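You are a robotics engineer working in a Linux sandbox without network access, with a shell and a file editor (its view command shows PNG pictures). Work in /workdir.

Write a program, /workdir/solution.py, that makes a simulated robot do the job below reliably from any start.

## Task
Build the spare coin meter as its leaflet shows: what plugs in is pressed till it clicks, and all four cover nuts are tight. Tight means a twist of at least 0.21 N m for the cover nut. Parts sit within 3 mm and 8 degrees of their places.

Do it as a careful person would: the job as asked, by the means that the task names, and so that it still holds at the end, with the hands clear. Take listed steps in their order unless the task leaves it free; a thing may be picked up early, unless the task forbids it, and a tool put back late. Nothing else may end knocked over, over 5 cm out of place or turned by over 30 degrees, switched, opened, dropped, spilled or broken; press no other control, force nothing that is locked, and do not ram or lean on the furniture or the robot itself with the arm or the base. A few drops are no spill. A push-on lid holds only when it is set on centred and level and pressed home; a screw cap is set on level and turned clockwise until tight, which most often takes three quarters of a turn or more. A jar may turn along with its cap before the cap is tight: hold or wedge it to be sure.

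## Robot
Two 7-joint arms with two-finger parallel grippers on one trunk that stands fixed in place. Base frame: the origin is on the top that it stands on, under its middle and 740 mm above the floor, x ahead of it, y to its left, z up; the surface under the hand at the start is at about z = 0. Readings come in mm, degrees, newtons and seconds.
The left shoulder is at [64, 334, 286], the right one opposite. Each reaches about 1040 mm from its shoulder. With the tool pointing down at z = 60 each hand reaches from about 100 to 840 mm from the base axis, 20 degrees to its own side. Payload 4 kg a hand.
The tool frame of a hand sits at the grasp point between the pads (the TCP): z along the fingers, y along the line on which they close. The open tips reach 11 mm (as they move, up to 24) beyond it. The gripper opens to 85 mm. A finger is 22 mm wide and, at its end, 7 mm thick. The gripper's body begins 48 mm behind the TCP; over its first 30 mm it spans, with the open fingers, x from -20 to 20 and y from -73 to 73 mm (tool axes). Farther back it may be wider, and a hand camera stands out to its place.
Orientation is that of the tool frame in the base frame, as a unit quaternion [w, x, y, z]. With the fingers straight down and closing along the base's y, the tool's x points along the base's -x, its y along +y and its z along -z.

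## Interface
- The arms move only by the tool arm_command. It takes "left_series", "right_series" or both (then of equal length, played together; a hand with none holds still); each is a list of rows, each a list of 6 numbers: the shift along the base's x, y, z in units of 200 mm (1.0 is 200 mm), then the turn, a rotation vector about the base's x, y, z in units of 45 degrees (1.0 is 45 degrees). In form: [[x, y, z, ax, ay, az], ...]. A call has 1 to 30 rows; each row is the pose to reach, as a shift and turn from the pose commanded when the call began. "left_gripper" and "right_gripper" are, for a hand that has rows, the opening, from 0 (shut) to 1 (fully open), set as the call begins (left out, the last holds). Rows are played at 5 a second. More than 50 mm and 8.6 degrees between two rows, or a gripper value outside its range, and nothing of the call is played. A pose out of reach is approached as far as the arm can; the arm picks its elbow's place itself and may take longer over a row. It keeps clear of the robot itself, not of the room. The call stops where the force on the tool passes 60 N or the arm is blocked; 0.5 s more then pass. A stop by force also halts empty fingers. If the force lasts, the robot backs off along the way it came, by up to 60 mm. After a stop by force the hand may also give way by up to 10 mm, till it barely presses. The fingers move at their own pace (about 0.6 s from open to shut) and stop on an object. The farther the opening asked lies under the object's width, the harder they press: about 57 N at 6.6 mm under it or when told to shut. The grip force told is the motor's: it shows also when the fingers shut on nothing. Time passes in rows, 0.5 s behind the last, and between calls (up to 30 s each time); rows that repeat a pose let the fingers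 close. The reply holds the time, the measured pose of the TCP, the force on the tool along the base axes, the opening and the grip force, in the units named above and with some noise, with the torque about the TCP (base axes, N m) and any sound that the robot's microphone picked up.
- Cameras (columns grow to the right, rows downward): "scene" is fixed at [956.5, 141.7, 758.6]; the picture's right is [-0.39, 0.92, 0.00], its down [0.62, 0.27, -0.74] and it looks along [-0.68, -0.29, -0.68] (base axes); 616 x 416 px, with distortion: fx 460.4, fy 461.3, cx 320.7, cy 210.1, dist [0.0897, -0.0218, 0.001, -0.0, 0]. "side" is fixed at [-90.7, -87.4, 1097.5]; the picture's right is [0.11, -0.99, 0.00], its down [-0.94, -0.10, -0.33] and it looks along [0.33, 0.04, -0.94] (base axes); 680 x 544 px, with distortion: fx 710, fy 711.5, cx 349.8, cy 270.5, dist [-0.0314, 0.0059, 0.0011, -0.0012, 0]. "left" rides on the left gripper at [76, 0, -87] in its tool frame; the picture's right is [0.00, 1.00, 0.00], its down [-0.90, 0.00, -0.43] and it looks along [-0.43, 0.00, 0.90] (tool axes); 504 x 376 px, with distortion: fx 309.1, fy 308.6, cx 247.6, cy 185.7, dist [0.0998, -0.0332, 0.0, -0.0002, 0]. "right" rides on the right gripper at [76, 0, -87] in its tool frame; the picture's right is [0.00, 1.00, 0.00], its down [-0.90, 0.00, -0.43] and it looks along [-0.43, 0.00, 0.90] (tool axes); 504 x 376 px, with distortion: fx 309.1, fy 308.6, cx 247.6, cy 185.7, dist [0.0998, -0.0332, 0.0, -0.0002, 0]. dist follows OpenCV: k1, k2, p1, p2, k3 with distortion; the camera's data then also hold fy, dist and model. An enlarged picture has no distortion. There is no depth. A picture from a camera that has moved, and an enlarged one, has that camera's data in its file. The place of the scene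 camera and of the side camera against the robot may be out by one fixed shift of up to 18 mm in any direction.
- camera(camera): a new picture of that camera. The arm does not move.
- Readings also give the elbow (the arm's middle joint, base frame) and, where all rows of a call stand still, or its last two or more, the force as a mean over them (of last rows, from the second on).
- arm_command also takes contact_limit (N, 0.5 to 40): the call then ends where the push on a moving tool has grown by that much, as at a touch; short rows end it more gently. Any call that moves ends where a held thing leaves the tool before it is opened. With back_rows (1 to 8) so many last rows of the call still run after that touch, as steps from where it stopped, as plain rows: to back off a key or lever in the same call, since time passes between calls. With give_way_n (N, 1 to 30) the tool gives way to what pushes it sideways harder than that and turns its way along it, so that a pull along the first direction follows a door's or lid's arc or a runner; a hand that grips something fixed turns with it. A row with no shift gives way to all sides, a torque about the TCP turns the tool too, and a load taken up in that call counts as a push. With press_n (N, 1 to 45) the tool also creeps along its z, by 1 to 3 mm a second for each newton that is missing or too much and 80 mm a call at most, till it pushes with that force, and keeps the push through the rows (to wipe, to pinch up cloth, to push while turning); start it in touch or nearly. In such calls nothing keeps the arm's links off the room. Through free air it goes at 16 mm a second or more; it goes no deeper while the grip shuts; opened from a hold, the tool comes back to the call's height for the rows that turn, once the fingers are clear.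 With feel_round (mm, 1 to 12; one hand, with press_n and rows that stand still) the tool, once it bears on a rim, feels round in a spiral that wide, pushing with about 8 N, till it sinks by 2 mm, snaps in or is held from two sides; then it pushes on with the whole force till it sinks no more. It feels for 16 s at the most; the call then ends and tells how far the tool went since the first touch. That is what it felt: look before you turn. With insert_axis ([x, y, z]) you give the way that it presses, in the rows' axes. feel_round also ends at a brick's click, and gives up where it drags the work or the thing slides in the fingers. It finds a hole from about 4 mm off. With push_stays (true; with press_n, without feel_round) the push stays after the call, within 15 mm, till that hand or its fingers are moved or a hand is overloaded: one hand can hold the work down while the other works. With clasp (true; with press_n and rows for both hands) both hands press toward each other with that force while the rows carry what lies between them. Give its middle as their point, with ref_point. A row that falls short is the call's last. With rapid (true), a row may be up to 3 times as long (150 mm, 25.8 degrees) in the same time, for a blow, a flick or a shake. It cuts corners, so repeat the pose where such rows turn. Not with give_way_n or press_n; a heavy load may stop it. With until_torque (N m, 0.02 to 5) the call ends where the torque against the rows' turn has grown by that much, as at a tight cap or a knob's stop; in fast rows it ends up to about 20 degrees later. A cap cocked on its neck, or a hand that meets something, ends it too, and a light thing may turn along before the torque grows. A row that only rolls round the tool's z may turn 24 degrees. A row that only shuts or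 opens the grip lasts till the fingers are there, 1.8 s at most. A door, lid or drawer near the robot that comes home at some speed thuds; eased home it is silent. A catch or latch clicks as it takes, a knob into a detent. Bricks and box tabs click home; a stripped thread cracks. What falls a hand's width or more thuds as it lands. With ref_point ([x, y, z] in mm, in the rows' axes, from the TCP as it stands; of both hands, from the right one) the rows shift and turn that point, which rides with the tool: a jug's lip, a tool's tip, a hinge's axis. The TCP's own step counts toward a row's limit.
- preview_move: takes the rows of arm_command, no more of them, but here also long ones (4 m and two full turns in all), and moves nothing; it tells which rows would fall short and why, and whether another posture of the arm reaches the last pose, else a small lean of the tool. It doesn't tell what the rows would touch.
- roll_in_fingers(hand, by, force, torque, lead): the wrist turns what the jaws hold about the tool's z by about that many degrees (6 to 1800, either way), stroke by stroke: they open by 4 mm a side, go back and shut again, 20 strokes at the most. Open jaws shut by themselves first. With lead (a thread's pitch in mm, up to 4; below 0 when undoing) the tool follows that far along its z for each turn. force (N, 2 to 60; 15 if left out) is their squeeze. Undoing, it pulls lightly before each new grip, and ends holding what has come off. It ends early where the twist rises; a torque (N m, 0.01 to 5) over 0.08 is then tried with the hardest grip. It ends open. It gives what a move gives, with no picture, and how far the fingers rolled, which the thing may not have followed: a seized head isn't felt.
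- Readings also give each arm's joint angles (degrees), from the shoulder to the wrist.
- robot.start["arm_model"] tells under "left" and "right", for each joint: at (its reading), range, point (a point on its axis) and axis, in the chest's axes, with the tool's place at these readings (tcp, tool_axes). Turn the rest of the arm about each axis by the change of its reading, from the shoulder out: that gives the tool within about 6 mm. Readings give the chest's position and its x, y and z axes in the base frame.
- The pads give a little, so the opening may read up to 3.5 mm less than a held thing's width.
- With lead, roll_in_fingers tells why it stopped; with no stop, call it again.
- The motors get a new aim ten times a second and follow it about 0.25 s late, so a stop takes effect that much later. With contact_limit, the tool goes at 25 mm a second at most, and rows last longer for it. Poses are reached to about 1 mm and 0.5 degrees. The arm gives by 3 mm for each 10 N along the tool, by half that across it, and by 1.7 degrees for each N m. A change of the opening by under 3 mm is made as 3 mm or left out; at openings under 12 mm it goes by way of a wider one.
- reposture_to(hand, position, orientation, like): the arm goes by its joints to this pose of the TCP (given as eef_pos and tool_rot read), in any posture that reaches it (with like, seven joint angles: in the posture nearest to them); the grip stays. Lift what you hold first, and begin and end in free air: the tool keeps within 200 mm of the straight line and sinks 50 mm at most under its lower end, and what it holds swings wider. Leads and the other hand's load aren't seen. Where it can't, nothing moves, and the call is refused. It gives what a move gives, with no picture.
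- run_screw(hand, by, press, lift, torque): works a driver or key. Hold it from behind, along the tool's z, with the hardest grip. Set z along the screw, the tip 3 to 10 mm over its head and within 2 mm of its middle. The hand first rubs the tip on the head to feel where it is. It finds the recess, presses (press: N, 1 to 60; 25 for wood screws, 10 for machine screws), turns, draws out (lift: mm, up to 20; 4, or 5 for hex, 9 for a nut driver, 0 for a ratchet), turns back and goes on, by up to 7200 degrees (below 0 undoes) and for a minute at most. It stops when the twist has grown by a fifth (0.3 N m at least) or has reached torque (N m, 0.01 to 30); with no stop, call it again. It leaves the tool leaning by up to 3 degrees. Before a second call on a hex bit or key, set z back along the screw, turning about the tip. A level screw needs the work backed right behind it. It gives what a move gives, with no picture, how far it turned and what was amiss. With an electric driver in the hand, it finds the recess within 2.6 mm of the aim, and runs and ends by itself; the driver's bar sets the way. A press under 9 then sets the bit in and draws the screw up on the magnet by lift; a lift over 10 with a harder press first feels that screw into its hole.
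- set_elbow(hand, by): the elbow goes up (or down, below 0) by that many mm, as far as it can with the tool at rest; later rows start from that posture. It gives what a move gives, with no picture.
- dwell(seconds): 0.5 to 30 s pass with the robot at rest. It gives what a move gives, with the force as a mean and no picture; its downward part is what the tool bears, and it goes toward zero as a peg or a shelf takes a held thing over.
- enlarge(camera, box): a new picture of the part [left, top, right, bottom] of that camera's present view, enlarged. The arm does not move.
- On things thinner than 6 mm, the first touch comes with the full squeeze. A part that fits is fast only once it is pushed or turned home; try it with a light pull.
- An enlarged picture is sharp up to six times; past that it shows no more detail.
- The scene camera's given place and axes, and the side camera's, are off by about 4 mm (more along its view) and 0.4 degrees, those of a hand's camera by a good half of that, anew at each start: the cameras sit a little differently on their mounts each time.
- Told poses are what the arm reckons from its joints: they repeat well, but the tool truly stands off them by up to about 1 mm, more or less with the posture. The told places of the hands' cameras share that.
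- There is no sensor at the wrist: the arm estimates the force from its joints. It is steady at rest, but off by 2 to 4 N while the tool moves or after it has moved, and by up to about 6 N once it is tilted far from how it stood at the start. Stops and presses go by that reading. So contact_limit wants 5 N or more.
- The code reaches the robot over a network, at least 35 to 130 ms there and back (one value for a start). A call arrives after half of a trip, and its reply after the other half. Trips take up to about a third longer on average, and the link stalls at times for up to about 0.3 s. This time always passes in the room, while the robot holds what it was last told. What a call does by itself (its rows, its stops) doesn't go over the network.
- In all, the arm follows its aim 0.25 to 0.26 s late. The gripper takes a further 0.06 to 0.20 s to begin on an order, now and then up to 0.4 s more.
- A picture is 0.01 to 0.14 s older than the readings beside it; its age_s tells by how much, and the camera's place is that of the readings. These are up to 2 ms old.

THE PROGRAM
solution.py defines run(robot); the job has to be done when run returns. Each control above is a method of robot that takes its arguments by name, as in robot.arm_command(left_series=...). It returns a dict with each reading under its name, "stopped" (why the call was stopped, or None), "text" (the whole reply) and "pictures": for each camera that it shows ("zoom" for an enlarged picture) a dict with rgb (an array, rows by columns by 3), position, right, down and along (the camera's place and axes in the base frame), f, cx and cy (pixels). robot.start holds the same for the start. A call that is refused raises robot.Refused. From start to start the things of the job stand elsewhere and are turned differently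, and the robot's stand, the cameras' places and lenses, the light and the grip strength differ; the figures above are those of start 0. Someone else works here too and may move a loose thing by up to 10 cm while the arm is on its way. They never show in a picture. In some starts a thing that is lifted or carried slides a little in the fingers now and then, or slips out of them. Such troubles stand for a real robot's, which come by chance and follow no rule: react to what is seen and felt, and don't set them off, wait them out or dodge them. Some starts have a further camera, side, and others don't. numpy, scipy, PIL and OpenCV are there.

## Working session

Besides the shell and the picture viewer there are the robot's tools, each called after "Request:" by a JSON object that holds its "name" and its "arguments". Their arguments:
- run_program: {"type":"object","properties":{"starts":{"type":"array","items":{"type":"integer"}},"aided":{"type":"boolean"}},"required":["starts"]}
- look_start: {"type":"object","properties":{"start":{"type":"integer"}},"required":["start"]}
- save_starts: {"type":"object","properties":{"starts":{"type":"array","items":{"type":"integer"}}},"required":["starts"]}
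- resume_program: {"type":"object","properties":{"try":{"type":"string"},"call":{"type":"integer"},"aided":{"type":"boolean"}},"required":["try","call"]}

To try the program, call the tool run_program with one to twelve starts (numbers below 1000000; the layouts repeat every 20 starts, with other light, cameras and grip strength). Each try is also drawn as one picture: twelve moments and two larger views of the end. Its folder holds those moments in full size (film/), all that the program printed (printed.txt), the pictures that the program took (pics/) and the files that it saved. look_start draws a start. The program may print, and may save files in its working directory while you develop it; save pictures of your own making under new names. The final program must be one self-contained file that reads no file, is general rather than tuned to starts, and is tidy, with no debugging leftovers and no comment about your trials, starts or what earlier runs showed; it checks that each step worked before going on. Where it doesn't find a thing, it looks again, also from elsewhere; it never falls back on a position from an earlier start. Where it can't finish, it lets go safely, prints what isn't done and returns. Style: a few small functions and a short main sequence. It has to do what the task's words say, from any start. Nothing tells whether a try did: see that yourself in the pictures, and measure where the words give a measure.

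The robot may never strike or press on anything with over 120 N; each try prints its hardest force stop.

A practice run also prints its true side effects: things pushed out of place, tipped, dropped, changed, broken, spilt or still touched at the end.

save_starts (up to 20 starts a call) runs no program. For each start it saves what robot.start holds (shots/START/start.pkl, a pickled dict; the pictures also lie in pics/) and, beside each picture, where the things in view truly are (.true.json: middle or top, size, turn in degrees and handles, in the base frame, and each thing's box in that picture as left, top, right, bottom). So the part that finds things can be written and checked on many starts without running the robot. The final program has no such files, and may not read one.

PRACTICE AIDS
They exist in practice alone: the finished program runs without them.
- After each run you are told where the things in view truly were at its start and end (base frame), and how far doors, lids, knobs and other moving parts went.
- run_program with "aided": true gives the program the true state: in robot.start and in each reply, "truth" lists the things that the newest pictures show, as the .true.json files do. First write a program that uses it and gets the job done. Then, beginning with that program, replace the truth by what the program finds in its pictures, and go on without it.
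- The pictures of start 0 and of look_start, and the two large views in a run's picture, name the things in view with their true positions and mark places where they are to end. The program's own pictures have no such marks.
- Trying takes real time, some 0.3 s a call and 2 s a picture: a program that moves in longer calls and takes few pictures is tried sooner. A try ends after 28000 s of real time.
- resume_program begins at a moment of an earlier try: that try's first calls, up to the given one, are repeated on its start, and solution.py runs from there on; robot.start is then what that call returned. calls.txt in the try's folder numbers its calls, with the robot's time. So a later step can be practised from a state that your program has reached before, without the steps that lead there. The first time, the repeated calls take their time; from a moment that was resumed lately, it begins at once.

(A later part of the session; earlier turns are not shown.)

```bash
cd /workdir && cat src/50*
```

```text
# ---------------------------------------------------------------- the arms

DOWN = turn(X, 180)                                              # tool pointing down, its camera on the +x side
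CAMERA = shift(76, 0, -86) @ turn(Y, -25.52) @ turn(Z, 90)       # a hand camera in its tool's frame
UPPER_ARM, FOREARM, WRIST = 421, 314, 310                        # link lengths, the last from the wrist's centre to the TCP
OPEN = 85
FINGER_STRIPS = wire((0, 44.35, -24.9), (0, 44.35, 9.2), (0, 49.5, 9.2), (0, 49.5, -24.9), (0, 44.35, -24.9), step=1).moved(shift(11))


def tip_depth(width):
    """How far the finger tips reach beyond the TCP."""
    return np.sqrt(57.15 ** 2 - (width / 2 - 4.9) ** 2) - 32.3


@functools.cache
def fingers(width):
    tip = tip_depth(width)
    return union(block(22, 7, tip - 37.5, tip, y=side * (width / 2 + 3.5), step=50)
                 + block(15, 7, tip - 45, tip - 6.5, y=side * (width / 2 + 10.5), step=50) for side in (-1, 1))


@functools.cache
def palm(width):
    tip = tip_depth(width)
    return solid([block(32, width + 70, tip - 56, tip - 42), block(39, 0.6 * width + 104, tip - 72, tip - 56), block(26, 40, -123, -83, x=-42),
                  block(40, 0.3 * width + 128, -100, tip - 72), rod(80, -160, -98), rod(94, -WRIST, -160)])


@functools.cache
def finger_skin(width):
    return fingers(width).skin(5, faces=2)


@functools.cache
def palm_skin(width):
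    points = (palm(width) + block(38, 26, -26, 1).moved(CAMERA) + block(36, 16, -128, -105, x=55)).skin(15)
    return points[(points[:, 2] > -130) | (np.arange(len(points)) % 5 == 0)]


def rows_to(start, poses):
    """The rows of arm_command that lead through these poses."""
    rows, last = [], np.zeros(3)
    for T in poses:
        v = rotation_vector(T @ inverse(start))
        last = min((v + k * 360 * unit(v) for k in (-1, 0, 1)), key=lambda w: length(w - last))
        rows.append([*((T[:3, 3] - start[:3, 3]) / 200).tolist(), *(last / 45).tolist()])
    return rows


def straight(A, B, step=45.0):
    """Poses along the straight way from A to B."""
    distance, degrees = mismatch(A, B)
    count = int(max(distance / step, degrees / 8)) + 1
    v = rotation_vector(B @ inverse(A))
    return [at(turn(v, k / count) @ A, A[:3, 3] + (B[:3, 3] - A[:3, 3]) * k / count) for k in range(1, count + 1)]


class Arm:
    def __init__(self, robot, name, room):
        self.robot, self.name, self.room, self.reply = robot, name, room, robot.start
        self.side = 1 if name == "left" else -1
        self.shoulder = np.array([60.0, 330 * self.side, 286])
        self.lens = robot.start["pictures"][name]
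        self.mount, self.offsets = np.eye(4), []        # how the camera truly sits, and how its told places differ from the tool's
        self.held = self.grip = None                    # the thing in the fingers, and the tool's pose in its frame
        self.out_of_reach, self.heard = [], ""

    def read(self, key):
        return self.reply[f"{self.name}_{key}"]

    @property
    def tool(self):
        T = shift(*self.read("eef_pos"))
        T[:3, :3] = Rotation.from_quat(np.roll(self.read("tool_rot"), -1)).as_matrix()
        return T

    def wrist(self, T):
        return T[..., :3, 3] - WRIST * T[..., :3, 2] - self.shoulder

    def bends(self, T):
        """For tool poses, with the elbow straight up: the forearm's direction, and the wrist's bend and two rolls."""
        wrist, ahead = self.wrist(T), T[..., :3, 2]
        across, stretch = unit(np.cross(Z, wrist)), length(wrist)[..., None]
        cosine = np.clip((stretch ** 2 + FOREARM ** 2 - UPPER_ARM ** 2) / (2 * FOREARM * stretch), -1, 1)
        forearm = unit(wrist) * cosine + np.cross(across, unit(wrist)) * np.sqrt(1 - cosine ** 2)
        hinge = unit(np.cross(forearm, ahead))
        return forearm, angle(forearm, ahead), angle_about(forearm, across, hinge), angle_about(ahead, -hinge, T[..., :3, 1])

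    def strain(self, T):
        """How hard it is for the arm to take these tool poses: about 0 to 5, infinite where it cannot."""
        wrist = self.wrist(T)
        forearm, bend, first_roll, last_roll = self.bends(T)
        stretch, radius, bearing, twist = length(wrist), length(wrist[..., :2]), heading(wrist) * self.side, wrap(first_roll + last_roll)
        outward = unit(wrist[..., :2])
        nearest = np.clip(outward @ -self.shoulder[:2], 0, np.maximum(radius, length((wrist - FOREARM * forearm)[..., :2])))
        to_trunk = length(self.shoulder[:2] + nearest[..., None] * outward)
        spare = np.array([(stretch - 255) / 40, (722 - stretch) / 40, (radius - 150) / 60, (168 - np.abs(bearing)) / 60, (110 - bend) / 15,
                          (165 - np.abs(twist)) / 50, (to_trunk - 100) / 60])
        strain = (np.clip(1 - spare, 0, 1) ** 2).sum(0) * 2 + (twist / 150) ** 2 + (bearing < -100) + (stretch / 700) ** 2
        strain += np.abs(twist - wrap(2 * first_roll) / 2) > 150
        for failed in self.out_of_reach:
            strain += 10 * (length(wrist - self.wrist(failed)) < 70) * (angle(T[..., :3, 0], failed[:3, 0]) < 40)
        return np.where(spare.min(0) > 0, strain, np.inf)

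    def posture(self, T, wound):
        """A tool pose as the wrist's bearing and radius, the TCP's height, two leans, and the twist that is nearest to wound."""
        wrist = self.wrist(T)
        local = turn(Z, -heading(wrist)) @ T
        lean = swing(-Z, local[:3, 2])
        twist = heading((inverse(lean @ DOWN) @ local)[:3, 0])
        return np.array([heading(wrist), length(wrist[:2]), T[2, 3], *rotation_vector(lean)[:2], wound + wrap(twist - wound)])

    def pose(self, bearing, radius, height, lean_x=0, lean_y=0, twist=0):
        T = turn(Z, bearing) @ turn([lean_x, lean_y, 0]) @ DOWN @ turn(Z, twist)
        x, y, _ = self.shoulder + radius * turn(Z, bearing)[:3, 0] + WRIST * T[:3, 2]
        return shift(x, y, height) @ T

    def swing_to(self, T):
        """Poses that swing the arm round its shoulder to T: tucked in past the trunk, and never through the wrist's end stop."""
        joints = self.read("joint angles")
        stops = [self.posture(self.tool, (joints[4] + joints[6]) * self.side), self.posture(T, wrap(sum(self.bends(T)[2:])))]
        if (stops[0][0] * self.side < -100) != (stops[1][0] * self.side < -100):
            stops[1:1] = [np.array([stop[0], 200, 330, 0, 0, stop[5]]) for stop in stops]
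        poses = [self.tool]
        for a, b in zip(stops, stops[1:]):
            rough = [self.pose(*posture) for posture in np.linspace(a, b, 9)]
            steps = np.max(list(map(mismatch, rough, rough[1:])), 0) / (43, 7.6)
            poses += [self.pose(*posture) for posture in np.linspace(a, b, int(8 * steps.max()) + 2)[1:]]
        return poses

    def way_to(self, T):
        """Poses that lead up and well over everything, to T or to a place right above it."""
        load = [carry(inverse(self.grip), self.held.shape.skin(12))] if self.held else []
        body = np.vstack([finger_skin(40), palm_skin(OPEN), *load])
        way = self.swing_to(T)
        lifts = maximum_filter1d([max(0, 15 - self.room.gap(carry(P, body))) for P in way], 3)
        way = [self.tool, *(shift(z=lift) @ P for lift, P in zip(lifts, way))]
        return [P for A, B in zip(way, way[1:]) if max(mismatch(A, B)) > 0.1 for P in straight(A, B)] + way[-1:]

    def can_follow(self, poses):
        rows = rows_to(self.tool, poses[::-1 - len(poses) // 30][::-1])
        return "fall short" not in self.robot.preview_move(**{f"{self.name}_series": rows})["text"]

    def take(self, reply):
        """Notes the readings and the sounds of a reply."""
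        self.reply = reply
        self.heard += "".join(line for line in reply["text"].splitlines() if line.startswith("heard"))

    def play(self, poses, width=None, **options):
        """Moves through the poses. Gives the reason if the move was stopped."""
        if width is not None:
            options[f"{self.name}_gripper"] = float(min(width, OPEN)) / OPEN
        for first in range(0, len(poses), 30):
            self.take(self.robot.arm_command(**{f"{self.name}_series": rows_to(self.tool, poses[first:first + 30])}, **options))
            if self.reply["stopped"]:
                return self.reply["stopped"]

    def move(self, poses, width=None, **options):
        """A move that has to run to its end."""
        stopped = self.play(poses, width, **options)
        if stopped:
            raise Trouble(stopped)

    def glide(self, T):
        """A slow, straight move that stops at a touch."""
        self.move(straight(self.tool, T, 5), contact_limit=15)

    def settle(self, T, tries=4):
        for _ in range(tries):
            self.move(straight(self.tool, T))
            distance, degrees = mismatch(self.tool, T)
            if distance < 0.4 and degrees < 0.2:
                break

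    def rise(self, height):
        self.move(straight(self.tool, shift(z=height) @ self.tool, 18))

    def unwind(self):
        """Rises and brings the arm back into its plain posture."""
        self.play(straight(self.tool, shift(z=max(0, 380 - self.tool[2, 3])) @ self.tool))
        bearing = np.clip(heading(self.wrist(self.tool)), -60, 60)
        T = self.pose(bearing, 330, 380)
        self.take(self.robot.reposture_to(hand=self.name, position=T[:3, 3].tolist(), like=[-self.side * bearing, 20, 0, 80, 0, 80, 0],
                                          orientation=np.roll(Rotation.from_matrix(T[:3, :3]).as_quat(), 1).tolist()))

    def travel(self, T, width=None, onward=()):
        """Goes to T over everything else, and slowly down to it, if the poses onward from there are in reach too."""
        way = self.way_to(T)
        if not self.can_follow([*way, T, *onward]):
            self.unwind()
            way = self.way_to(T)
            if not self.can_follow([*way, T, *onward]):
                self.out_of_reach += [T, *onward]
                raise OutOfReach(f"the {self.name} arm cannot get there")
        self.move(way, width)
        if way[-1][2, 3] > T[2, 3] + 1:
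            self.glide(T)
        self.settle(T, 1)

    def park(self):
        T = self.pose(65 * self.side, 300, 340)
        if mismatch(self.tool, T)[0] > 20:
            self.travel(T)

    def viewpoint(self, target, bearing, slant, distance, twist, leeway):
        """The most upright tool pose that has the camera there, seen from the target, and the target in its picture."""
        sight = -(turn(Z, bearing) @ turn(Y, slant))[:3, 2]
        camera = turn(Z, heading(target - self.shoulder) + twist) @ DOWN @ CAMERA
        seen = sight @ camera[:3, :3]
        seen = np.append(np.clip(seen[:2] / seen[2], (-leeway, -0.7 * leeway), (leeway, -0.05)), 1)
        return at(swing(camera[:3, :3] @ seen, sight) @ camera, target - distance * sight) @ inverse(CAMERA)

    def viewpoints(self, target, size, others, start):
        """Up to three easy tool poses that show so many mm round the target from well apart."""
        distance = 190 + 0.45 * size
        choices = np.array(list(itertools.product(range(start, start + 360, 30), (18, 30, 42), (0, 50), (-80, 0, 80))))
        poses = np.array([self.viewpoint(target, bearing, slant, distance + farther, twist, 0.6 - size / 2 / distance)
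                          for bearing, slant, farther, twist in choices])
        eyes = (poses @ CAMERA)[:, :3, 3]
        patch = target + lattice((10, 10, 0), 10) + 5 * Z
        cost = self.strain(poses) + angle(poses[:, :3, 2], -Z) / 30 + np.abs(choices[:, 1] - 30) / 20 + choices[:, 2] / 50
        for k in np.flatnonzero(cost < np.inf):
            free = self.room.gap(carry(poses[k], np.vstack([finger_skin(OPEN), palm_skin(OPEN)]))) > 10
            cost[k] += 5 * others.hides(patch, eyes[k]).mean() if free else np.inf
        last = self.tool
        for _ in range(3):
            k = np.argmin(cost + angle(poses[:, :3, 0], last[:3, 0]) / 150)
            if cost[k] < np.inf:
                last = poses[k]
                apart = angle(eyes - target, eyes[k] - target)
                cost += np.where(apart < 12, np.inf, np.maximum(45 - apart, 0) / 6)
                yield last

    def picture(self, target=None, size=None):
        """A view from where the hand is: all of it, or enlarged to show so many mm round the target."""
        full = np.array(self.lens["rgb"].shape[1::-1])
        low, high = full * 0, full
        if target is not None:
            p = carry(inverse(self.tool @ CAMERA @ self.mount), target)
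            bend = 1 + self.lens["dist"][0] * (p[:2] @ p[:2]) / p[2] ** 2
            half = np.clip(size / 2 * self.lens["f"] / p[2] / full[1], 1 / 12, 1 / 2) * full
            middle = np.clip(p[:2] / p[2] * self.lens["f"] * bend + (self.lens["cx"], self.lens["cy"]), half, full - half)
            low, high = middle - half, middle + half
        picture = self.robot.enlarge(camera=self.name, box=[round(v) for v in (*low, *high)])["pictures"]["zoom"]
        told = np.vstack([np.transpose([picture[key] for key in ("right", "down", "along", "position")]), (0, 0, 0, 1)]) @ inverse(CAMERA)
        self.offsets.append((self.tool - told)[:3, 3])
        tool, width = shift(*np.median(self.offsets, 0)) @ told, round(self.read("width"))
        return View(picture, tool @ CAMERA @ self.mount, (fingers(width) + palm(width)).moved(tool), tool)

    def calibrate(self):
        """Finds how the camera sits on its mount, from where it sees the open fingers."""
        views = []
        for bearing in (5, 25, 45, 65):
            self.travel(self.pose(bearing * self.side, 300, 340), OPEN)
            views += [self.picture(carry(self.tool, np.array([0, y, -5])), 55).from_tool() for y in (-46, 46)]
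            for view in views:
                view.blind = Shape()
            T = capture(FINGER_STRIPS, np.eye(4), views, Shape(), (9, 7, 11), 0.6)
            found = fit(FINGER_STRIPS, T, views, Shape(), (0.8, 0.5, 0.3), (1e6, 1e6, 1e6, 0, 0, 0))
            if found.share > 0.7:
                break
        self.mount = inverse(found.pose @ CAMERA) @ CAMERA
```

```bash
cd /workdir && cat src/60* src/70*
```

```text
# ---------------------------------------------------------------- what is where

LEVEL = (1e5, 1e5, 0, 0, 0, 300)                # the stiffness of a fit for what stands flat on the table
BENCH = {"left mat": (0, 260), "right mat": (0, -270), "leaflet": (168, 0)}                  # roughly, against each other
LARGE = {"case": (0, 49), "cover": (21, 3), "board": (17, 5), "token box": (9, 40)}          # usual height of the foot, and of the face over it
SWEEP = ((65, 250, -3), (25, 280, 3), (5, 420, 22), (-25, 430, 22), (-50, 400, 15), (-35, 250, -3), (-85, 250, -3))
CEILING = 75                                    # nothing of the meter stands higher


class Thing:
    def __init__(self, kind, pose, seen_by=None):
        self.kind, self.shape, self.pose, self.seen_by = kind, SHAPES[kind], pose, seen_by

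    @property
    def body(self):
        return self.shape.moved(self.pose)

    @property
    def middle(self):
        return carry(self.pose, self.shape.middle)


class World:
    def __init__(self, robot):
        self.arms = [Arm(robot, name, Relief(Shape(), 0, 265)) for name in ("right", "left")]
        self.meter, self.bench, self.loose = Thing("case", np.eye(4)), [], []
        self.steps = list(STEPS)
        self.random = np.random.default_rng(0)

    def others(self, *but):
        return ROBOT + solid(thing.body for thing in (*self.bench, self.meter, *self.loose) if thing not in but)

    def missing(self):
        """The kinds of parts that are still needed and not yet found."""
        return collections.Counter(step.kind for step in self.steps) - collections.Counter(thing.kind for thing in self.loose)

    def within(self, points, ahead, aside):
        """Which points are at most so far behind the leaflet's foot and beside its middle."""
        x, y, _ = np.moveaxis(carry(inverse(self.bench[-1].pose), points), -1, 0)
        return (x < ahead) & (np.abs(y) < aside)

    def make_way(self, arm):
        for other in self.arms:
            if other is not arm:
                other.park()

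    def sweep(self, arm):
        """Views of all the table round this arm."""
        self.make_way(arm)
        if not arm.offsets:
            arm.calibrate()
        for bearing, radius, lean in SWEEP:
            camera = shift(*arm.shoulder[:2]) @ turn(Z, bearing * arm.side) @ shift(radius, 0, 430) @ turn(Y, -lean)
            arm.travel(camera @ DOWN @ shift(-76, 0, 86), OPEN)
            yield arm.picture()

    def close_up(self, arm, target, size, others):
        self.make_way(arm)
        views = []
        for T in arm.viewpoints(target, size, others, self.random.integers(30)):
            try:
                arm.travel(T, OPEN)
                views.append(arm.picture(target, size))
            except OutOfReach:
                pass
        return views

    def find_large(self, thing, views):
        foot, face = LARGE[thing.kind]
        shape, others, found = thing.shape, self.others(thing), []
        turns = [turn(Z, yaw) for yaw in range(0, 360 if thing.kind in ONE_WAY else 180, 3)]
        for T in search(shape, turns, np.array([330, 40, foot]), (240, 500, 0), [from_above(views, foot + face)[0]], 3, 3):
            best = best_views(views, shape, T, 4)
            T = capture(shape, T, best, others, (7, 7, 7 * (foot > 0)), 1.7)
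            found.append(fit(shape, T, best, others, (4, 3, 2, 1.2), np.multiply(LEVEL, foot == 0)))
        thing.pose, thing.seen_by = max(found, key=lambda f: f.share).pose, None

    def find_bench(self, views):
        mats = union(SHAPES[kind].moved(shift(*place)) for kind, place in BENCH.items() if "mat" in kind)
        bench, = search(mats, [turn(Z, yaw) for yaw in range(-10, 11)], np.array([330, 40, 0]), (150, 250, 0), [from_above(views, 9)[0]], 4, 1)
        others = self.others()
        for kind, place in BENCH.items():
            shape, T = SHAPES[kind], bench @ shift(*place)
            best = best_views(views, shape, T, 5)
            self.bench.append(Thing(kind, fit(shape, capture(shape, T, best, others, (20, 20, 0), 2), best, others, (4, 3, 2), LEVEL).pose))
        for arm in self.arms:
            arm.room = Relief(ROBOT + self.bench[-1].body, 15, CEILING)

    def identify(self, kinds, foot):
        """Looks closely at a place, and notes the part there if it is of one of these kinds."""
        arm, others = self.arms[int(foot[1] > self.meter.pose[1, 3])], self.others()
        views = self.close_up(arm, foot + 12 * Z, 100, others)
        if len(views) > 1:
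            found, kind = max(((locate(kind, foot, views, others), kind) for kind in kinds), key=lambda pair: pair[0].share)
            if found.share > 0.36:
                self.loose.append(Thing(kind, found.pose, arm))

    def find_small(self, views):
        relief = Relief(self.others(), 0)
        plan, shown = from_above(views, 10, ROBOT + self.bench[-1].body, relief)
        ground = relief.under(PLAN)
        likely = shown * self.within(PLAN, 140, 560) * (PLAN[..., 0] > -50) * np.where(cv2.dilate(ground, disc(3)) > 12, 0.35, 1)
        for kinds, size, looks in clues(plan.rgb, shown, ground):
            tried = np.zeros_like(shown)
            for _ in range(5 + sum(self.missing()[kind] for kind in kinds)):
                wanted = [kind for kind in kinds if self.missing()[kind]]
                if wanted:
                    taken = Relief(solid(thing.body for thing in self.loose if thing.kind not in LARGE), 6).under(PLAN) > 0
                    spots = looks * likely * ~taken
                    peak = np.unravel_index(np.argmax((blur(spots, size) - blur(spots, 3 * size)) * ~tried), tried.shape)
                    self.identify(wanted, PLAN[peak] + Z * max(4.5, ground[peak] - 8))
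                    tried |= length(PLAN - PLAN[peak]) < 16

    def survey(self):
        """Looks over the whole table and finds everything anew."""
        views = [view for arm in self.arms for view in self.sweep(arm)]
        self.bench, self.loose = [], []
        self.find_large(self.meter, views)
        for kind in LARGE:
            if self.missing()[kind]:
                self.loose.append(Thing(kind, np.eye(4)))
                self.find_large(self.loose[-1], views)
        self.find_bench(views)
        self.find_small(views)

    def examine(self, thing, arm):
        """Measures from close by, with this arm's camera, how a thing lies."""
        others = self.others(thing)
        views = self.close_up(arm, thing.middle, max(100, thing.shape.span + 10), others)
        if len(views) < 2:
            raise OutOfReach(f"the {arm.name} arm cannot look at the {thing.kind}")
        if thing.kind in LARGE:
            found = fit(thing.shape, capture(thing.shape, thing.pose, views, others, (12, 12, 6), 1.5), views, others, (3, 2, 1.2, 0.8))
        else:
            foot = np.append(thing.middle[:2], thing.body.edges[:, 0, 2].min())
            found = max(refine(thing.shape, thing.pose, views, others), locate(thing.kind, foot, views, others), key=merit)
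        if found.share < 0.35:
            raise Lost(f"the {thing.kind} is not where it was")
        thing.pose, thing.seen_by = found.pose, arm


# ---------------------------------------------------------------- how to take hold of a part, and where to bring it

REGRIP = 6                                      # the cost of setting a part down on its way
STEEPEST = 58                                   # how far the tool may lean


@functools.cache
def grips(kind):
    """The ways to hold a part: poses of the tool in its frame, their widths, and how poor each is."""
    shape, found = SHAPES[kind], []
    for axis, pitch, twist, depth in itertools.product(HOLDS[kind][2], range(0, 360, 10), (0, 180), (6, 3, 0, -3)):
        middle, size = (shape.middle, (8, 8, 2 * shape.middle[2])) if axis == "z" else HOLDS[kind][:2]
        R = {"x": turn(Z, 90), "y": np.eye(4), "z": turn(X, 90)}[axis] @ DOWN @ turn(Y, pitch) @ turn(Z, twist)
        ahead, width = R[:3, 2], round(size["xyz".index(axis)])
        G = at(R, middle + ahead * (depth - tip_depth(width)))
        hand = carry(G, np.vstack([finger_skin(width + 4), palm_skin(width)]))
        if depth + np.abs(ahead) @ size / 2 > 6 and shape.distance(hand).min() > 1:
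            found.append((G, width, (6 - depth) / 6 + 2 * (axis == "z") + width / 60))
    return tuple(map(np.array, zip(*found)))


def alike(kind, T):
    """The poses in which a part lies just as it does at T."""
    if kind in ROUND:
        return np.array([T @ turn(Z, heading(T[2, :3]) + a) for a in range(0, 360, 15)])
    return np.array([T] if kind in ONE_WAY else [T, T @ turn(Z, 180)])


def free_spots(world, part, relief):
    """Flat places on the table with much room round them, rather near the part."""
    points = PLAN[::10, ::10].reshape(-1, 3)
    points = points[world.within(points, -40, 440) & (points[:, 0] > 100)]
    reach = part.shape.span / 2 + 2
    heights = relief.under(points[:, None] + lattice((reach, reach, 0), 4))
    room = cv2.distanceTransform(np.uint8(relief.heights < 12), cv2.DIST_L2, 5)[tuple(relief.cells(points).T[::-1])]
    worth = np.minimum(room, 100) - length(points - part.middle) / 10 - length(points - world.meter.middle) / 20
    worth[(np.ptp(heights, axis=1) > 0.5) | (heights.max(1) > 12)] = -np.inf
    for _ in range(10):
        k = worth.argmax()
        if worth[k] > -np.inf:
            yield points[k] + Z * heights[k].max()
            worth[length(points - points[k]) < 70] = -np.inf


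def rests(part):
    """The orientations in which a part can be set down."""
    found = [np.eye(4)]
    if part.pose[2, 2] < 0.8 and part.kind not in LARGE:
        found += [turn(X, 90)] + [turn(Y, -90)] * (part.kind in ("timer", "relay")) + [turn(X, 180)] * int(part.pose[2, 2] < -0.8)
    return [turn(Z, yaw) @ R for R in found for yaw in range(0, 360, 30)]


class Plan:
    """The cheapest way for a part to its seat: directly, or by way of the table, where it is taken anew."""

    def __init__(self, world, part, step):
        others = world.others(part)
        self.arms, self.reliefs = world.arms, {margin: Relief(others, margin) for margin in (1, 2, 7)}
        self.seats = shift(*step.seat) @ alike(part.kind, np.eye(4))
        spots = free_spots(world, part, self.reliefs[2])
        self.places = np.array([part.pose, *(part.shape.standing(R, spot) for spot in spots for R in rests(part))])
        choices, widths, poor = grips(part.kind)
        onward = direct = self.costs(world.meter.pose @ self.seats, choices, widths, 8, True)[0].min(1)
        staged = self.costs(self.places, choices, widths, STEEPEST)[0]
        for _ in range(3):
            self.values = REGRIP + (staged + onward[:, None] + poor).min((0, 2))
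            self.values[0] += 100
            onward = np.minimum(direct, (staged + self.values[:, None]).min(1))
        poses = alike(part.kind, part.pose)
        cost, openings = self.costs(poses, choices, widths, STEEPEST)
        cost += onward[:, None] + poor + np.array([arm is not part.seen_by for arm in self.arms])[:, None, None]
        a, p, g = np.unravel_index(cost.argmin(), cost.shape)
        self.cost, self.arm, self.pose, self.grip = cost[a, p, g], self.arms[a], poses[p], choices[g]
        self.width, self.opening = widths[g], openings[p, g]

    def leeway(self, tools, width, tight):
        """For tool poses, how much wider the fingers have room to open: up to 24 mm, and 0 where the hand does not fit."""
        near, gap = (self.reliefs[1], -1) if tight else (self.reliefs[2], 1.2)
        checks = [(near, finger_skin(width), gap, 0), (self.reliefs[7], palm_skin(width + 12), gap + 3, int(tight)),
                  (near, finger_skin(width + 3) - 25 * Z, gap, 3 * tight), *((near, finger_skin(width + e), gap, e) for e in (6, 12, 18, 24))]
        found = np.zeros(len(tools))
        for free in np.array_split(np.arange(len(tools)), 1 + len(tools) // 2000):
            for relief, skin, least, leeway in checks:
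                free = free[relief.gap(skin @ tools[free, :3, :3].transpose(0, 2, 1) + tools[free, None, :3, 3]) > least]
                found[free] = leeway
        return found

    def costs(self, poses, choices, widths, steepest, tight=False):
        """For each arm, pose of the part and grip, the cost of holding it so; and how far to open the fingers there."""
        cost, openings = np.full((2, len(poses), len(choices)), np.inf), np.zeros((len(poses), len(choices)))
        leans = angle(poses[:, None, 2, :3], -choices[:, :3, 2])
        for width in set(widths):
            p, g = np.nonzero((leans < steepest) & (widths == width))
            tools = poses[p] @ choices[g]
            leeway = self.leeway(tools, width, tight)
            ease = np.where(leeway > 0, 24 / (leeway + 1) + (leans[p, g] / 45) ** 2 + 4 * np.abs(tools[:, 2, 1]), np.inf)
            cost[:, p, g] = [ease + arm.strain(tools) for arm in self.arms]
            openings[p, g] = width + np.maximum(3 + leeway / 2, 4)
        return cost, openings

    def best(self, poses, values, steepest):
        """The best of these poses for the part as it is held now: its cost, its number, and how far to open the fingers there."""
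        cost, openings = self.costs(poses, self.arm.grip[None], np.array([self.width]), steepest, True)
        cost = cost[self.arms.index(self.arm), :, 0] + values
        return cost.min(), cost.argmin(), openings[cost.argmin(), 0]
```

```bash
cd /workdir && cat /tmp/80_work.py; cat dev/e_lib.py; cat dev/dv.py; cat mk.sh; cat dev/p5.py; cat dev/p1.py
```

```text
# ---------------------------------------------------------------- the work

def confirm(world, arm, part):
    """From just over a part: is it still there? Gives the small shift that it shows."""
    views, others = [arm.picture(part.middle, part.shape.span + 40)], world.others(part)
    T = capture(part.shape, part.pose, views, others, (6, 6, 0), 1)
    found = fit(part.shape, T, views, others, (2, 1.2, 0.8), (30, 30, 5, 0, 0, 100))
    distance, degrees = mismatch(found.pose, part.pose)
    if found.share < 0.33 or distance > 4 or degrees > 6:
        raise Trouble(f"the {part.kind} does not lie as it did")
    return found.pose @ inverse(part.pose)


def check_hold(arm):
    """Measures how the part sits in the fingers."""
    shape, T = arm.held.shape, inverse(arm.grip)
    views = [arm.picture(carry(arm.tool @ T, shape.middle), shape.span + 20).from_tool()]
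    pinch = shift(z=18)
    slips = [np.eye(4), *(pinch @ turn(Y, a) @ inverse(pinch) for a in (-12, 12))]
    fits = [fit(shape, capture(shape, slip @ T, views, Shape(), (4, 0, 0), 0.8), views, Shape(), (2, 1.2, 0.8, 0.5), (60, 0.5, 60, 1, 60, 3))
            for slip in slips]
    found = max(fits, key=lambda f: f.share - mismatch(f.pose, T)[1] / 200)
    if found.share < 0.25:
        raise Trouble(f"the {arm.held.kind} does not show as it should in the fingers")
    arm.grip = inverse(found.pose)


def pick(world, part, plan):
    arm, T = plan.arm, plan.pose @ plan.grip
    world.make_way(arm)
    arm.travel(T @ shift(z=-45), plan.opening, [T])
    correction = confirm(world, arm, part)
    part.pose, T = correction @ plan.pose, correction @ T
    arm.glide(T @ shift(z=-30), T)
    arm.move([arm.tool], 0)
    if abs(arm.read("width") - plan.width) > 4.5:
        arm.let_go(plan.opening)
        raise Trouble(f"the fingers did not close on the {part.kind}")
    grip = inverse(part.pose) @ arm.tool
    arm.held, arm.grip, part.seen_by = part, at(plan.grip, grip[:3, 3] - plan.grip[:3, 1] * (plan.grip[:3, 1] @ (grip - plan.grip)[:3, 3])), None
    arm.rise(70)
    check_hold(arm)


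def set_down(plan, seats_failed=False):
    """Stands the held part on the table, where it can best be taken anew."""
    arm = plan.arm
    _, k, opening = plan.best(plan.places, np.minimum(plan.values, 200), STEEPEST + 4)
    hover = shift(z=30) @ plan.places[k]
    arm.travel(hover @ arm.grip, onward=[plan.places[k] @ arm.grip])
    check_hold(arm)
    arm.glide(shift(z=3) @ plan.places[k] @ arm.grip)
    arm.move([arm.tool] * 6, press_n=9, insert_axis=[0, 0, -1])
    arm.let_go(opening)


def sight(world, arm, step, views):
    """Takes one more view of the seat, and corrects where the meter stands by the edges round the seat."""
    meter, radius = world.meter, SHAPES[step.kind].span / 2 + 30
    views.append(arm.picture(carry(meter.pose, np.array(step.seat)), 2 * radius))
    if arm.held:
        views[-1].blind += solid([arm.held.shape.moved(views[-1].tool @ inverse(arm.grip))])
    shape, others = meter.shape.detail(step.seat, radius), world.others(meter, arm.held)
    T = capture(shape, meter.pose, views, others, (6, 6, 0), 1)
    found = fit(shape, T, views, others, (2, 1.2, 0.8), (1e4, 1e4, 1e3, 0, 0, 5))
    if found.share < 0.3:
        meter.seen_by = None
        raise Trouble(f"the seat of the {step.kind} is not where it was")
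    meter.pose = found.pose


def sight_seat(world, arm, step, seat, grip):
    """Measures a seat from beside and from just over it, with the tool turned as it will be there."""
    views = []
    for back, height in ((60, 90), (0, step.entry + 5)):
        T = world.meter.pose @ seat @ grip
        arm.travel(shift(z=height) @ T @ shift(x=-back), onward=[T])
        sight(world, arm, step, views)


def press(world, arm, step, seat, **options):
    """Lines the held part up over its seat and presses it down. Gives how many mm it stays too high."""
    goal = world.meter.pose @ seat
    check_hold(arm)
    arm.settle(shift(z=step.entry + 4) @ goal @ arm.grip)
    arm.heard = ""
    arm.move([arm.tool] * 12, press_n=step.push, insert_axis=[0, 0, -1], **options)
    return (arm.tool @ inverse(arm.grip) - goal)[2, 3]


def tighten(arm):
    """Runs the nut that stands on its stud down till it is tight."""
    nut, top = arm.held, arm.tool[2, 3]
    arm.held = None
    for _ in range(6):
        arm.take(arm.robot.roll_in_fingers(hand=arm.name, by=1800, torque=0.35, lead=1.0))
        if "hold nothing" in arm.reply["text"] or "rose to the torque" in arm.reply["text"]:
            break
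    return "rose to the torque" in arm.reply["text"] and top - arm.tool[2, 3] > 7


def insert(world, plan, step, seat):
    """Brings the held part home in its seat. Tells whether it is."""
    arm = plan.arm
    if step.kind == "cover":
        arm.travel(shift(z=step.entry + 5) @ world.meter.pose @ seat @ arm.grip)
    else:
        sight_seat(world, arm, step, seat, arm.grip)
    for options in ({}, dict(feel_round=3), dict(feel_round=5)):
        proud = press(world, arm, step, seat, **options)
        if step.kind == "nut":
            return tighten(arm)
        if "snap" in arm.heard or proud < 2.2:
            return True
        arm.rise(step.entry + 5 - proud)
    return False


def handle(world, step):
    """Takes the step's part one move nearer to its seat."""
    parts = [thing for thing in world.loose if thing.kind == step.kind]
    if not parts:
        raise Lost(f"no {step.kind} was found")
    part = min(parts, key=lambda thing: length(thing.middle - world.meter.middle))
    if not part.seen_by:
        world.examine(part, world.arm_near(part.middle))
    plan = Plan(world, part, step)
    arm = plan.arm
    if plan.cost == np.inf:
        raise Lost(f"there is no way to take hold of the {step.kind}")
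    if world.meter.seen_by is not arm:
        world.examine(world.meter, arm)
    if part.seen_by is not arm:
        world.examine(part, arm)
        return
    if step.kind == "cover":
        sight_seat(world, arm, step, plan.seats[0], plan.grip)
    pick(world, part, plan)
    try:
        cost, k, opening = plan.best(world.meter.pose @ plan.seats, 0, 12)
        if cost < np.inf and insert(world, plan, step, plan.seats[k]):
            arm.let_go(opening)
            world.loose.remove(part)
            world.meter.shape += part.shape.moved(plan.seats[k])
            world.steps.remove(step)
    finally:
        if arm.held:
            set_down(plan)


def run(robot):
    world, lost, troubles = World(robot), True, collections.Counter()
    while world.steps and troubles[world.steps[0]] < 8:
        step = world.steps[0]
        try:
            if lost:
                world.survey()
            lost = False
            handle(world, step)
        except Trouble as trouble:
            troubles[step] += 1
            lost = lost or isinstance(trouble, Lost)
    for arm in world.arms:
        arm.park()
    if world.steps:
        print("Not done:", ", ".join(step.kind for step in world.steps))
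import pickle, time
np.set_printoptions(precision=2, suppress=True, linewidth=200)
NAMES = {'spare meter case': 'case', 'circuit board': 'board', 'meter cover': 'cover', 'timer module': 'timer', 'relay': 'relay', 'meter fuse': 'fuse', 'display module': 'display', 'coin sensor': 'sensor', 'coin chute': 'chute', 'token box': 'token box', 'cover nut': 'nut', 'coin mouthpiece': 'mouthpiece', 'start button cap': 'cap'}
FLAT = np.array([[0, 0, 1, 11], [1, 0, 0, 0], [0, 1, 0, 0], [0, 0, 0, 1.]])
STRIPS = union(loft((5.15, 34.1, 0), x=s * 46.92, y=-7.85, step=1) for s in (-1, 1)).moved(FLAT)
LOG = []
def say(arm, what):
    r = arm.reply
    print(what, '|', r['time_s'], arm.tool[:3, 3], 'F', arm.read('contact_force'), 'M', arm.read('moment'), 'w', arm.read('width'), arm.read('grasp_force'), [l[:330] for l in r['text'].split('\n') if not l.startswith(('left_', 'right_', 'chest', 'time_s'))])
def snap(arm, key, *a):
    v = arm.picture(*a)
    LOG.append((key, dict(rgb=v.rgb, f=v.f, cx=v.centre[0], cy=v.centre[1], right=v.told[:3,0], down=v.told[:3,1], along=v.told[:3,2], position=v.told[:3,3], tool=arm.tool, width=arm.read('width'), hand=arm.name, mount=arm.mount)))
    return v
def go(arm, T):
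    s = arm.play(arm.route(T) + [T])
    d, g = mismatch(arm.tool, T)
    if s or d > 3 or g > 1.5: print('short', arm.name, s, round(d), round(g), arm.posture(T).round(), arm.read('joint angles'))
def fingers(arm):
    views = [snap(arm, 'finger', carry(arm.tool, np.array([0, side * 46, -5.])), 55) for side in (-1, 1)]
    for v in views: v.pose, v.blind = CAMERA.copy(), Shape()
    best = max((fit(STRIPS, shift(*(CAMERA[:3, :3] @ d)), views, reaches=(1.5, 1, .5, .3), stiffness=np.diag([1e6] * 3 + [0] * 3)) for d in itertools.product((-2, 0, 2), (-2, 0, 2), (-8, -4, 0, 4, 8))), key=lambda f: f[1])
    arm.mount = inverse(CAMERA) @ inverse(best[0]) @ CAMERA
    if best[1] < .8: print('mount', arm.name, arm.mount[:3, 3], best[1])
def truth(robot):
    out = {}
    for t in robot.start['truth']:
        n = NAMES.get(t['name'])
        if n: out.setdefault(n, []).append(shift(*t['centre']) @ turn(Z, t['yaw']) @ shift(z=-t['size'][2] / 2))
    return out
def look(arm, name, T, size, dist, others=Shape(), sides=((-90, 25), (0, 20), (90, 25))):
    P = carry(T, SHAPES[name].edges[:, 0].mean(0)); views = []
    for az, off in sides:
        go(arm, arm.viewpoint(P, az, off, dist))
        views.append(snap(arm, name, P, size))
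    F, share, n = fit(SHAPES[name], T, views, others, reaches=(2, 1.5, 1, .7))
    print(name, F[:3, 3], rotation_vector(F), 'moved', (F - T)[:3, 3], round(share, 2), n)
    for v in views:
        G, s2, _ = fit(SHAPES[name], F, [v], others, reaches=(1, .7))
        print('     single', (G - F)[:3, 3], rotation_vector(G @ inverse(F)), round(s2, 2))
    return F
def exact(arm, T, tries=4):
    for _ in range(tries):
        arm.play(straight(arm.tool, T) + [T])
        print('     err', (arm.tool - T)[:3, 3], rotation_vector(arm.tool @ inverse(T)))
        d, g = mismatch(arm.tool, T)
        if d < .5 and g < .2: break
import sys,glob,pickle,time
for f in sorted(glob.glob('/workdir/src/*.py')):
    exec(compile(open(f).read(),f,'exec'))
np.set_printoptions(precision=2,suppress=True,linewidth=160)
def draw(view,shape,T,others=None,sc=1,col=(255,0,255),im=None):
    if im is None: im=cv2.resize((255*(view.rgb[:,:,::-1]/255.)**0.7).astype('u1'),None,fx=sc,fy=sc,interpolation=cv2.INTER_CUBIC)
    e=visible_edges(shape,T,view,others or Shape())
    p,t,_=e.moved(T).outline(view.eye)
    for u in view.project(p)[0]:
        u=(u+.5)*sc-.5
        cv2.circle(im,(int(round(u[0]*8)),int(round(u[1]*8))),8,col,-1,cv2.LINE_AA,3)
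    return im
def grid(ims,nc):
    ims=list(ims); ims+=[ims[0]*0]*(-len(ims)%nc)
    return np.vstack([np.hstack(ims[i:i+nc]) for i in range(0,len(ims),nc)])
def rect(view,T,z,xr,yr,s,g=10):
    U,V=np.meshgrid(np.arange(xr[0],xr[1],1/s),np.arange(yr[1],yr[0],-1/s))
    px=view.project(carry(T,np.stack([U,V,U*0+z],-1)))[0].astype('f4')
    im=cv2.remap(view.rgb,px,None,cv2.INTER_CUBIC)
    im=(255*(im/255.)**0.7).astype('u1')[:,:,::-1].copy()
    ov=im.copy()
    for u in range(int(np.ceil(xr[0]/g)*g),int(xr[1]),g): cv2.line(ov,(int((u-xr[0])*s),0),(int((u-xr[0])*s),5000),(0,255,255),1)
    for v in range(int(np.ceil(yr[0]/g)*g),int(yr[1]),g): cv2.line(ov,(0,int((yr[1]-v)*s)),(5000,int((yr[1]-v)*s)),(0,255,255),1)
    im=cv2.addWeighted(im,.75,ov,.25,0)
    for u in range(int(np.ceil(xr[0]/g/2)*g*2),int(xr[1]),2*g): cv2.putText(im,str(u),(int((u-xr[0])*s),12),0,.4,(0,0,255))
    for v in range(int(np.ceil(yr[0]/g/2)*g*2),int(yr[1]),2*g): cv2.putText(im,str(v),(0,int((yr[1]-v)*s)),0,.4,(0,0,255))
    return im
def fixed(p):
    K=np.array([[p['f'],0,p['cx']],[0,p['fy'],p['cy']],[0,0,1]]); K2=K.copy(); K2[1,1]=p['f']
    q=dict(p); q['rgb']=cv2.undistort(p['rgb'],K,p['dist'],None,K2)
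    return View(q,np.eye(4),Shape())
NAMES = {'spare meter case': 'case', 'circuit board': 'board', 'meter cover': 'cover', 'timer module': 'timer', 'relay': 'relay', 'meter fuse': 'fuse', 'display module': 'display', 'coin sensor': 'sensor', 'coin chute': 'chute', 'token box': 'token box', 'cover nut': 'nut', 'coin mouthpiece': 'mouthpiece', 'start button cap': 'cap'}
def mkview(p):
    if 'rgb' not in p: p=dict(p,rgb=cv2.imdecode(p['png'],1))
    told=np.vstack([np.transpose([p[key] for key in ("right", "down", "along", "position")]), (0, 0, 0, 1)])
    w=round(p['width'])
    v=View(p,told@p['mount'],(fingers(w)+palm(w)).moved(p['tool']),told@inverse(CAMERA)); v.hand=p['hand']
    return v
def load(s):
    f=sorted(glob.glob(f'/workdir/runs/*_start{s}/data.pkl'))[-1]
    truth,log=pickle.load(open(f,'rb'))
    D={}; M={**pickle.load(open('/workdir/dev/mounts0.pkl','rb')),**pickle.load(open('/workdir/dev/mounts1.pkl','rb'))}; mounts={h:M[s,h] for h in ('left','right')}
    for k,p in log: D.setdefault(k,[]).append(dict(p,mount=mounts[p['hand']]))
    return truth,D
def bgr(v,g=0.7): return (255*(v.rgb[:,:,::-1]/255.)**g).astype('u1')
STARTS=[60,41,42,43,44,45,46,67,48,49,50,51,52,53,54,55,56,57,58,59]
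#!/bin/bash
cd /workdir
cat src/*.py "$@" > solution.py
# offline planner
exec(open('/workdir/dev/dv.py').read())
W={**pickle.load(open('/workdir/dev/world0.pkl','rb')),**pickle.load(open('/workdir/dev/world1.pkl','rb'))}
class R: start={'pictures':{'left':None,'right':None}}
def world(s):
    bench,meter,loose,t=W[s]; w=World(R()); arms={a.name:a for a in w.arms}
    w.bench=[Thing(*b) for b in bench]; w.meter.pose=meter; w.loose=[Thing(k,T,arms.get(n)) for k,T,n in loose]
    for x in t:
        k=NAMES[x['name']]
        if w.missing()[k] and min(length(th.middle-x['centre']) for th in w.loose)>10:
            w.loose.append(Thing(k,shift(*x['centre'])@turn(Z,x['yaw'])@shift(*-SHAPES[k].middle)))
    for th in w.loose:
        if th.kind in('mouthpiece','cap') and th.pose[2,2]<-.5:
            b=shift(*HOLDS[th.kind][0]); th.pose=th.pose@b@turn(X,180)@inverse(b)
    return w
if __name__=='__main__':
  for s in STARTS[int(sys.argv[1])::2][:int(sys.argv[2])]:
    w=world(s); line=f'{s%20}:'; tt=[]
    for step in STEPS:
        part=min((th for th in w.loose if th.kind==step.kind),key=lambda th:length(th.middle-w.meter.middle)); line+=' '+step.kind[:3]
        for k in range(5):
            t0=time.time(); p=Plan(w,part,step); tt.append(time.time()-t0)
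            if p.cost==np.inf: line+=' !!NOGRIP'; break
            a=p.arm; a.grip=p.grip; T=p.pose@p.grip
            line+=f' {a.name[0].upper()}{angle(T[:3,2],-Z):.0f}'+(f'[{p.opening-p.width:.0f}]' if p.opening-p.width<12 else '')+(f'(s{a.strain(T):.0f})' if a.strain(T)>2.5 else '')
            c,k,o=p.best(w.meter.pose@p.seats,0,12)
            if c<np.inf:
                line+=(f'>[{o-p.width:.0f}]' if o-p.width<12 else '')+(f'>(c{c:.0f})' if c>5 else ''); break
            c,k,o=p.best(p.places,np.minimum(p.values,200),62); part.pose=p.places[k]; part.seen_by=a
            line+=f'>{angle((part.pose@p.grip)[:3,2],-Z):.0f}'
        w.loose.remove(part); w.meter.shape+=part.shape.moved(shift(*step.seat))
    print(line,np.round([np.mean(tt),max(tt)],1),flush=True)
# offline survey with stored views
exec(open('/workdir/dev/dv.py').read())
class R: start={'pictures':{'left':None,'right':None}}
res={}
for s in STARTS[int(sys.argv[1])::2]:
    t,D=load(s); t0=time.time()
    w=World(R()); V=[mkview(p) for p in D['survey']]
    w.sweep=lambda arm:[v for v in V if v.hand==arm.name]
    keys=[k for k in D if isinstance(k,tuple) and k[0] not in LARGE]; log=[]
    def cu(arm,target,size,others):
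        k=min(keys,key=lambda k:length(np.array(k[1:3])-target[:2])); d=length(np.array(k[1:3])-target[:2])
        if d>22: log.append(f'false{target[:2].round()}'); return []
        if d>14: log.append(f'{k[0]} off {d:.0f}')
        V=[mkview(p) for p in D[k]]
        if len(V)<2: log.append(f'{k[0]} views {len(V)}')
        return V
    w.close_up=cu
    w.survey()
    for th in w.loose+[w.meter]:
        x=min((x for x in t if NAMES[x['name']]==th.kind),key=lambda x:length(th.middle-x['centre']))
        e=length(th.middle-x['centre']); tl=angle(th.pose[:3,2],Z)
        if e>5 or abs(tl-x['tilt'])>6: log.append(f'BAD {th.kind} {e:.0f} {tl:.0f}/{x["tilt"]}')
    print(s%20,dict(w.missing()),log,round(time.time()-t0),flush=True)
    res[s]=([(b.kind,b.pose) for b in w.bench],w.meter.pose,[(b.kind,b.pose,b.seen_by and b.seen_by.name) for b in w.loose],t)
pickle.dump(res,open(f'/workdir/dev/world{sys.argv[1]}.pkl','wb'))
```

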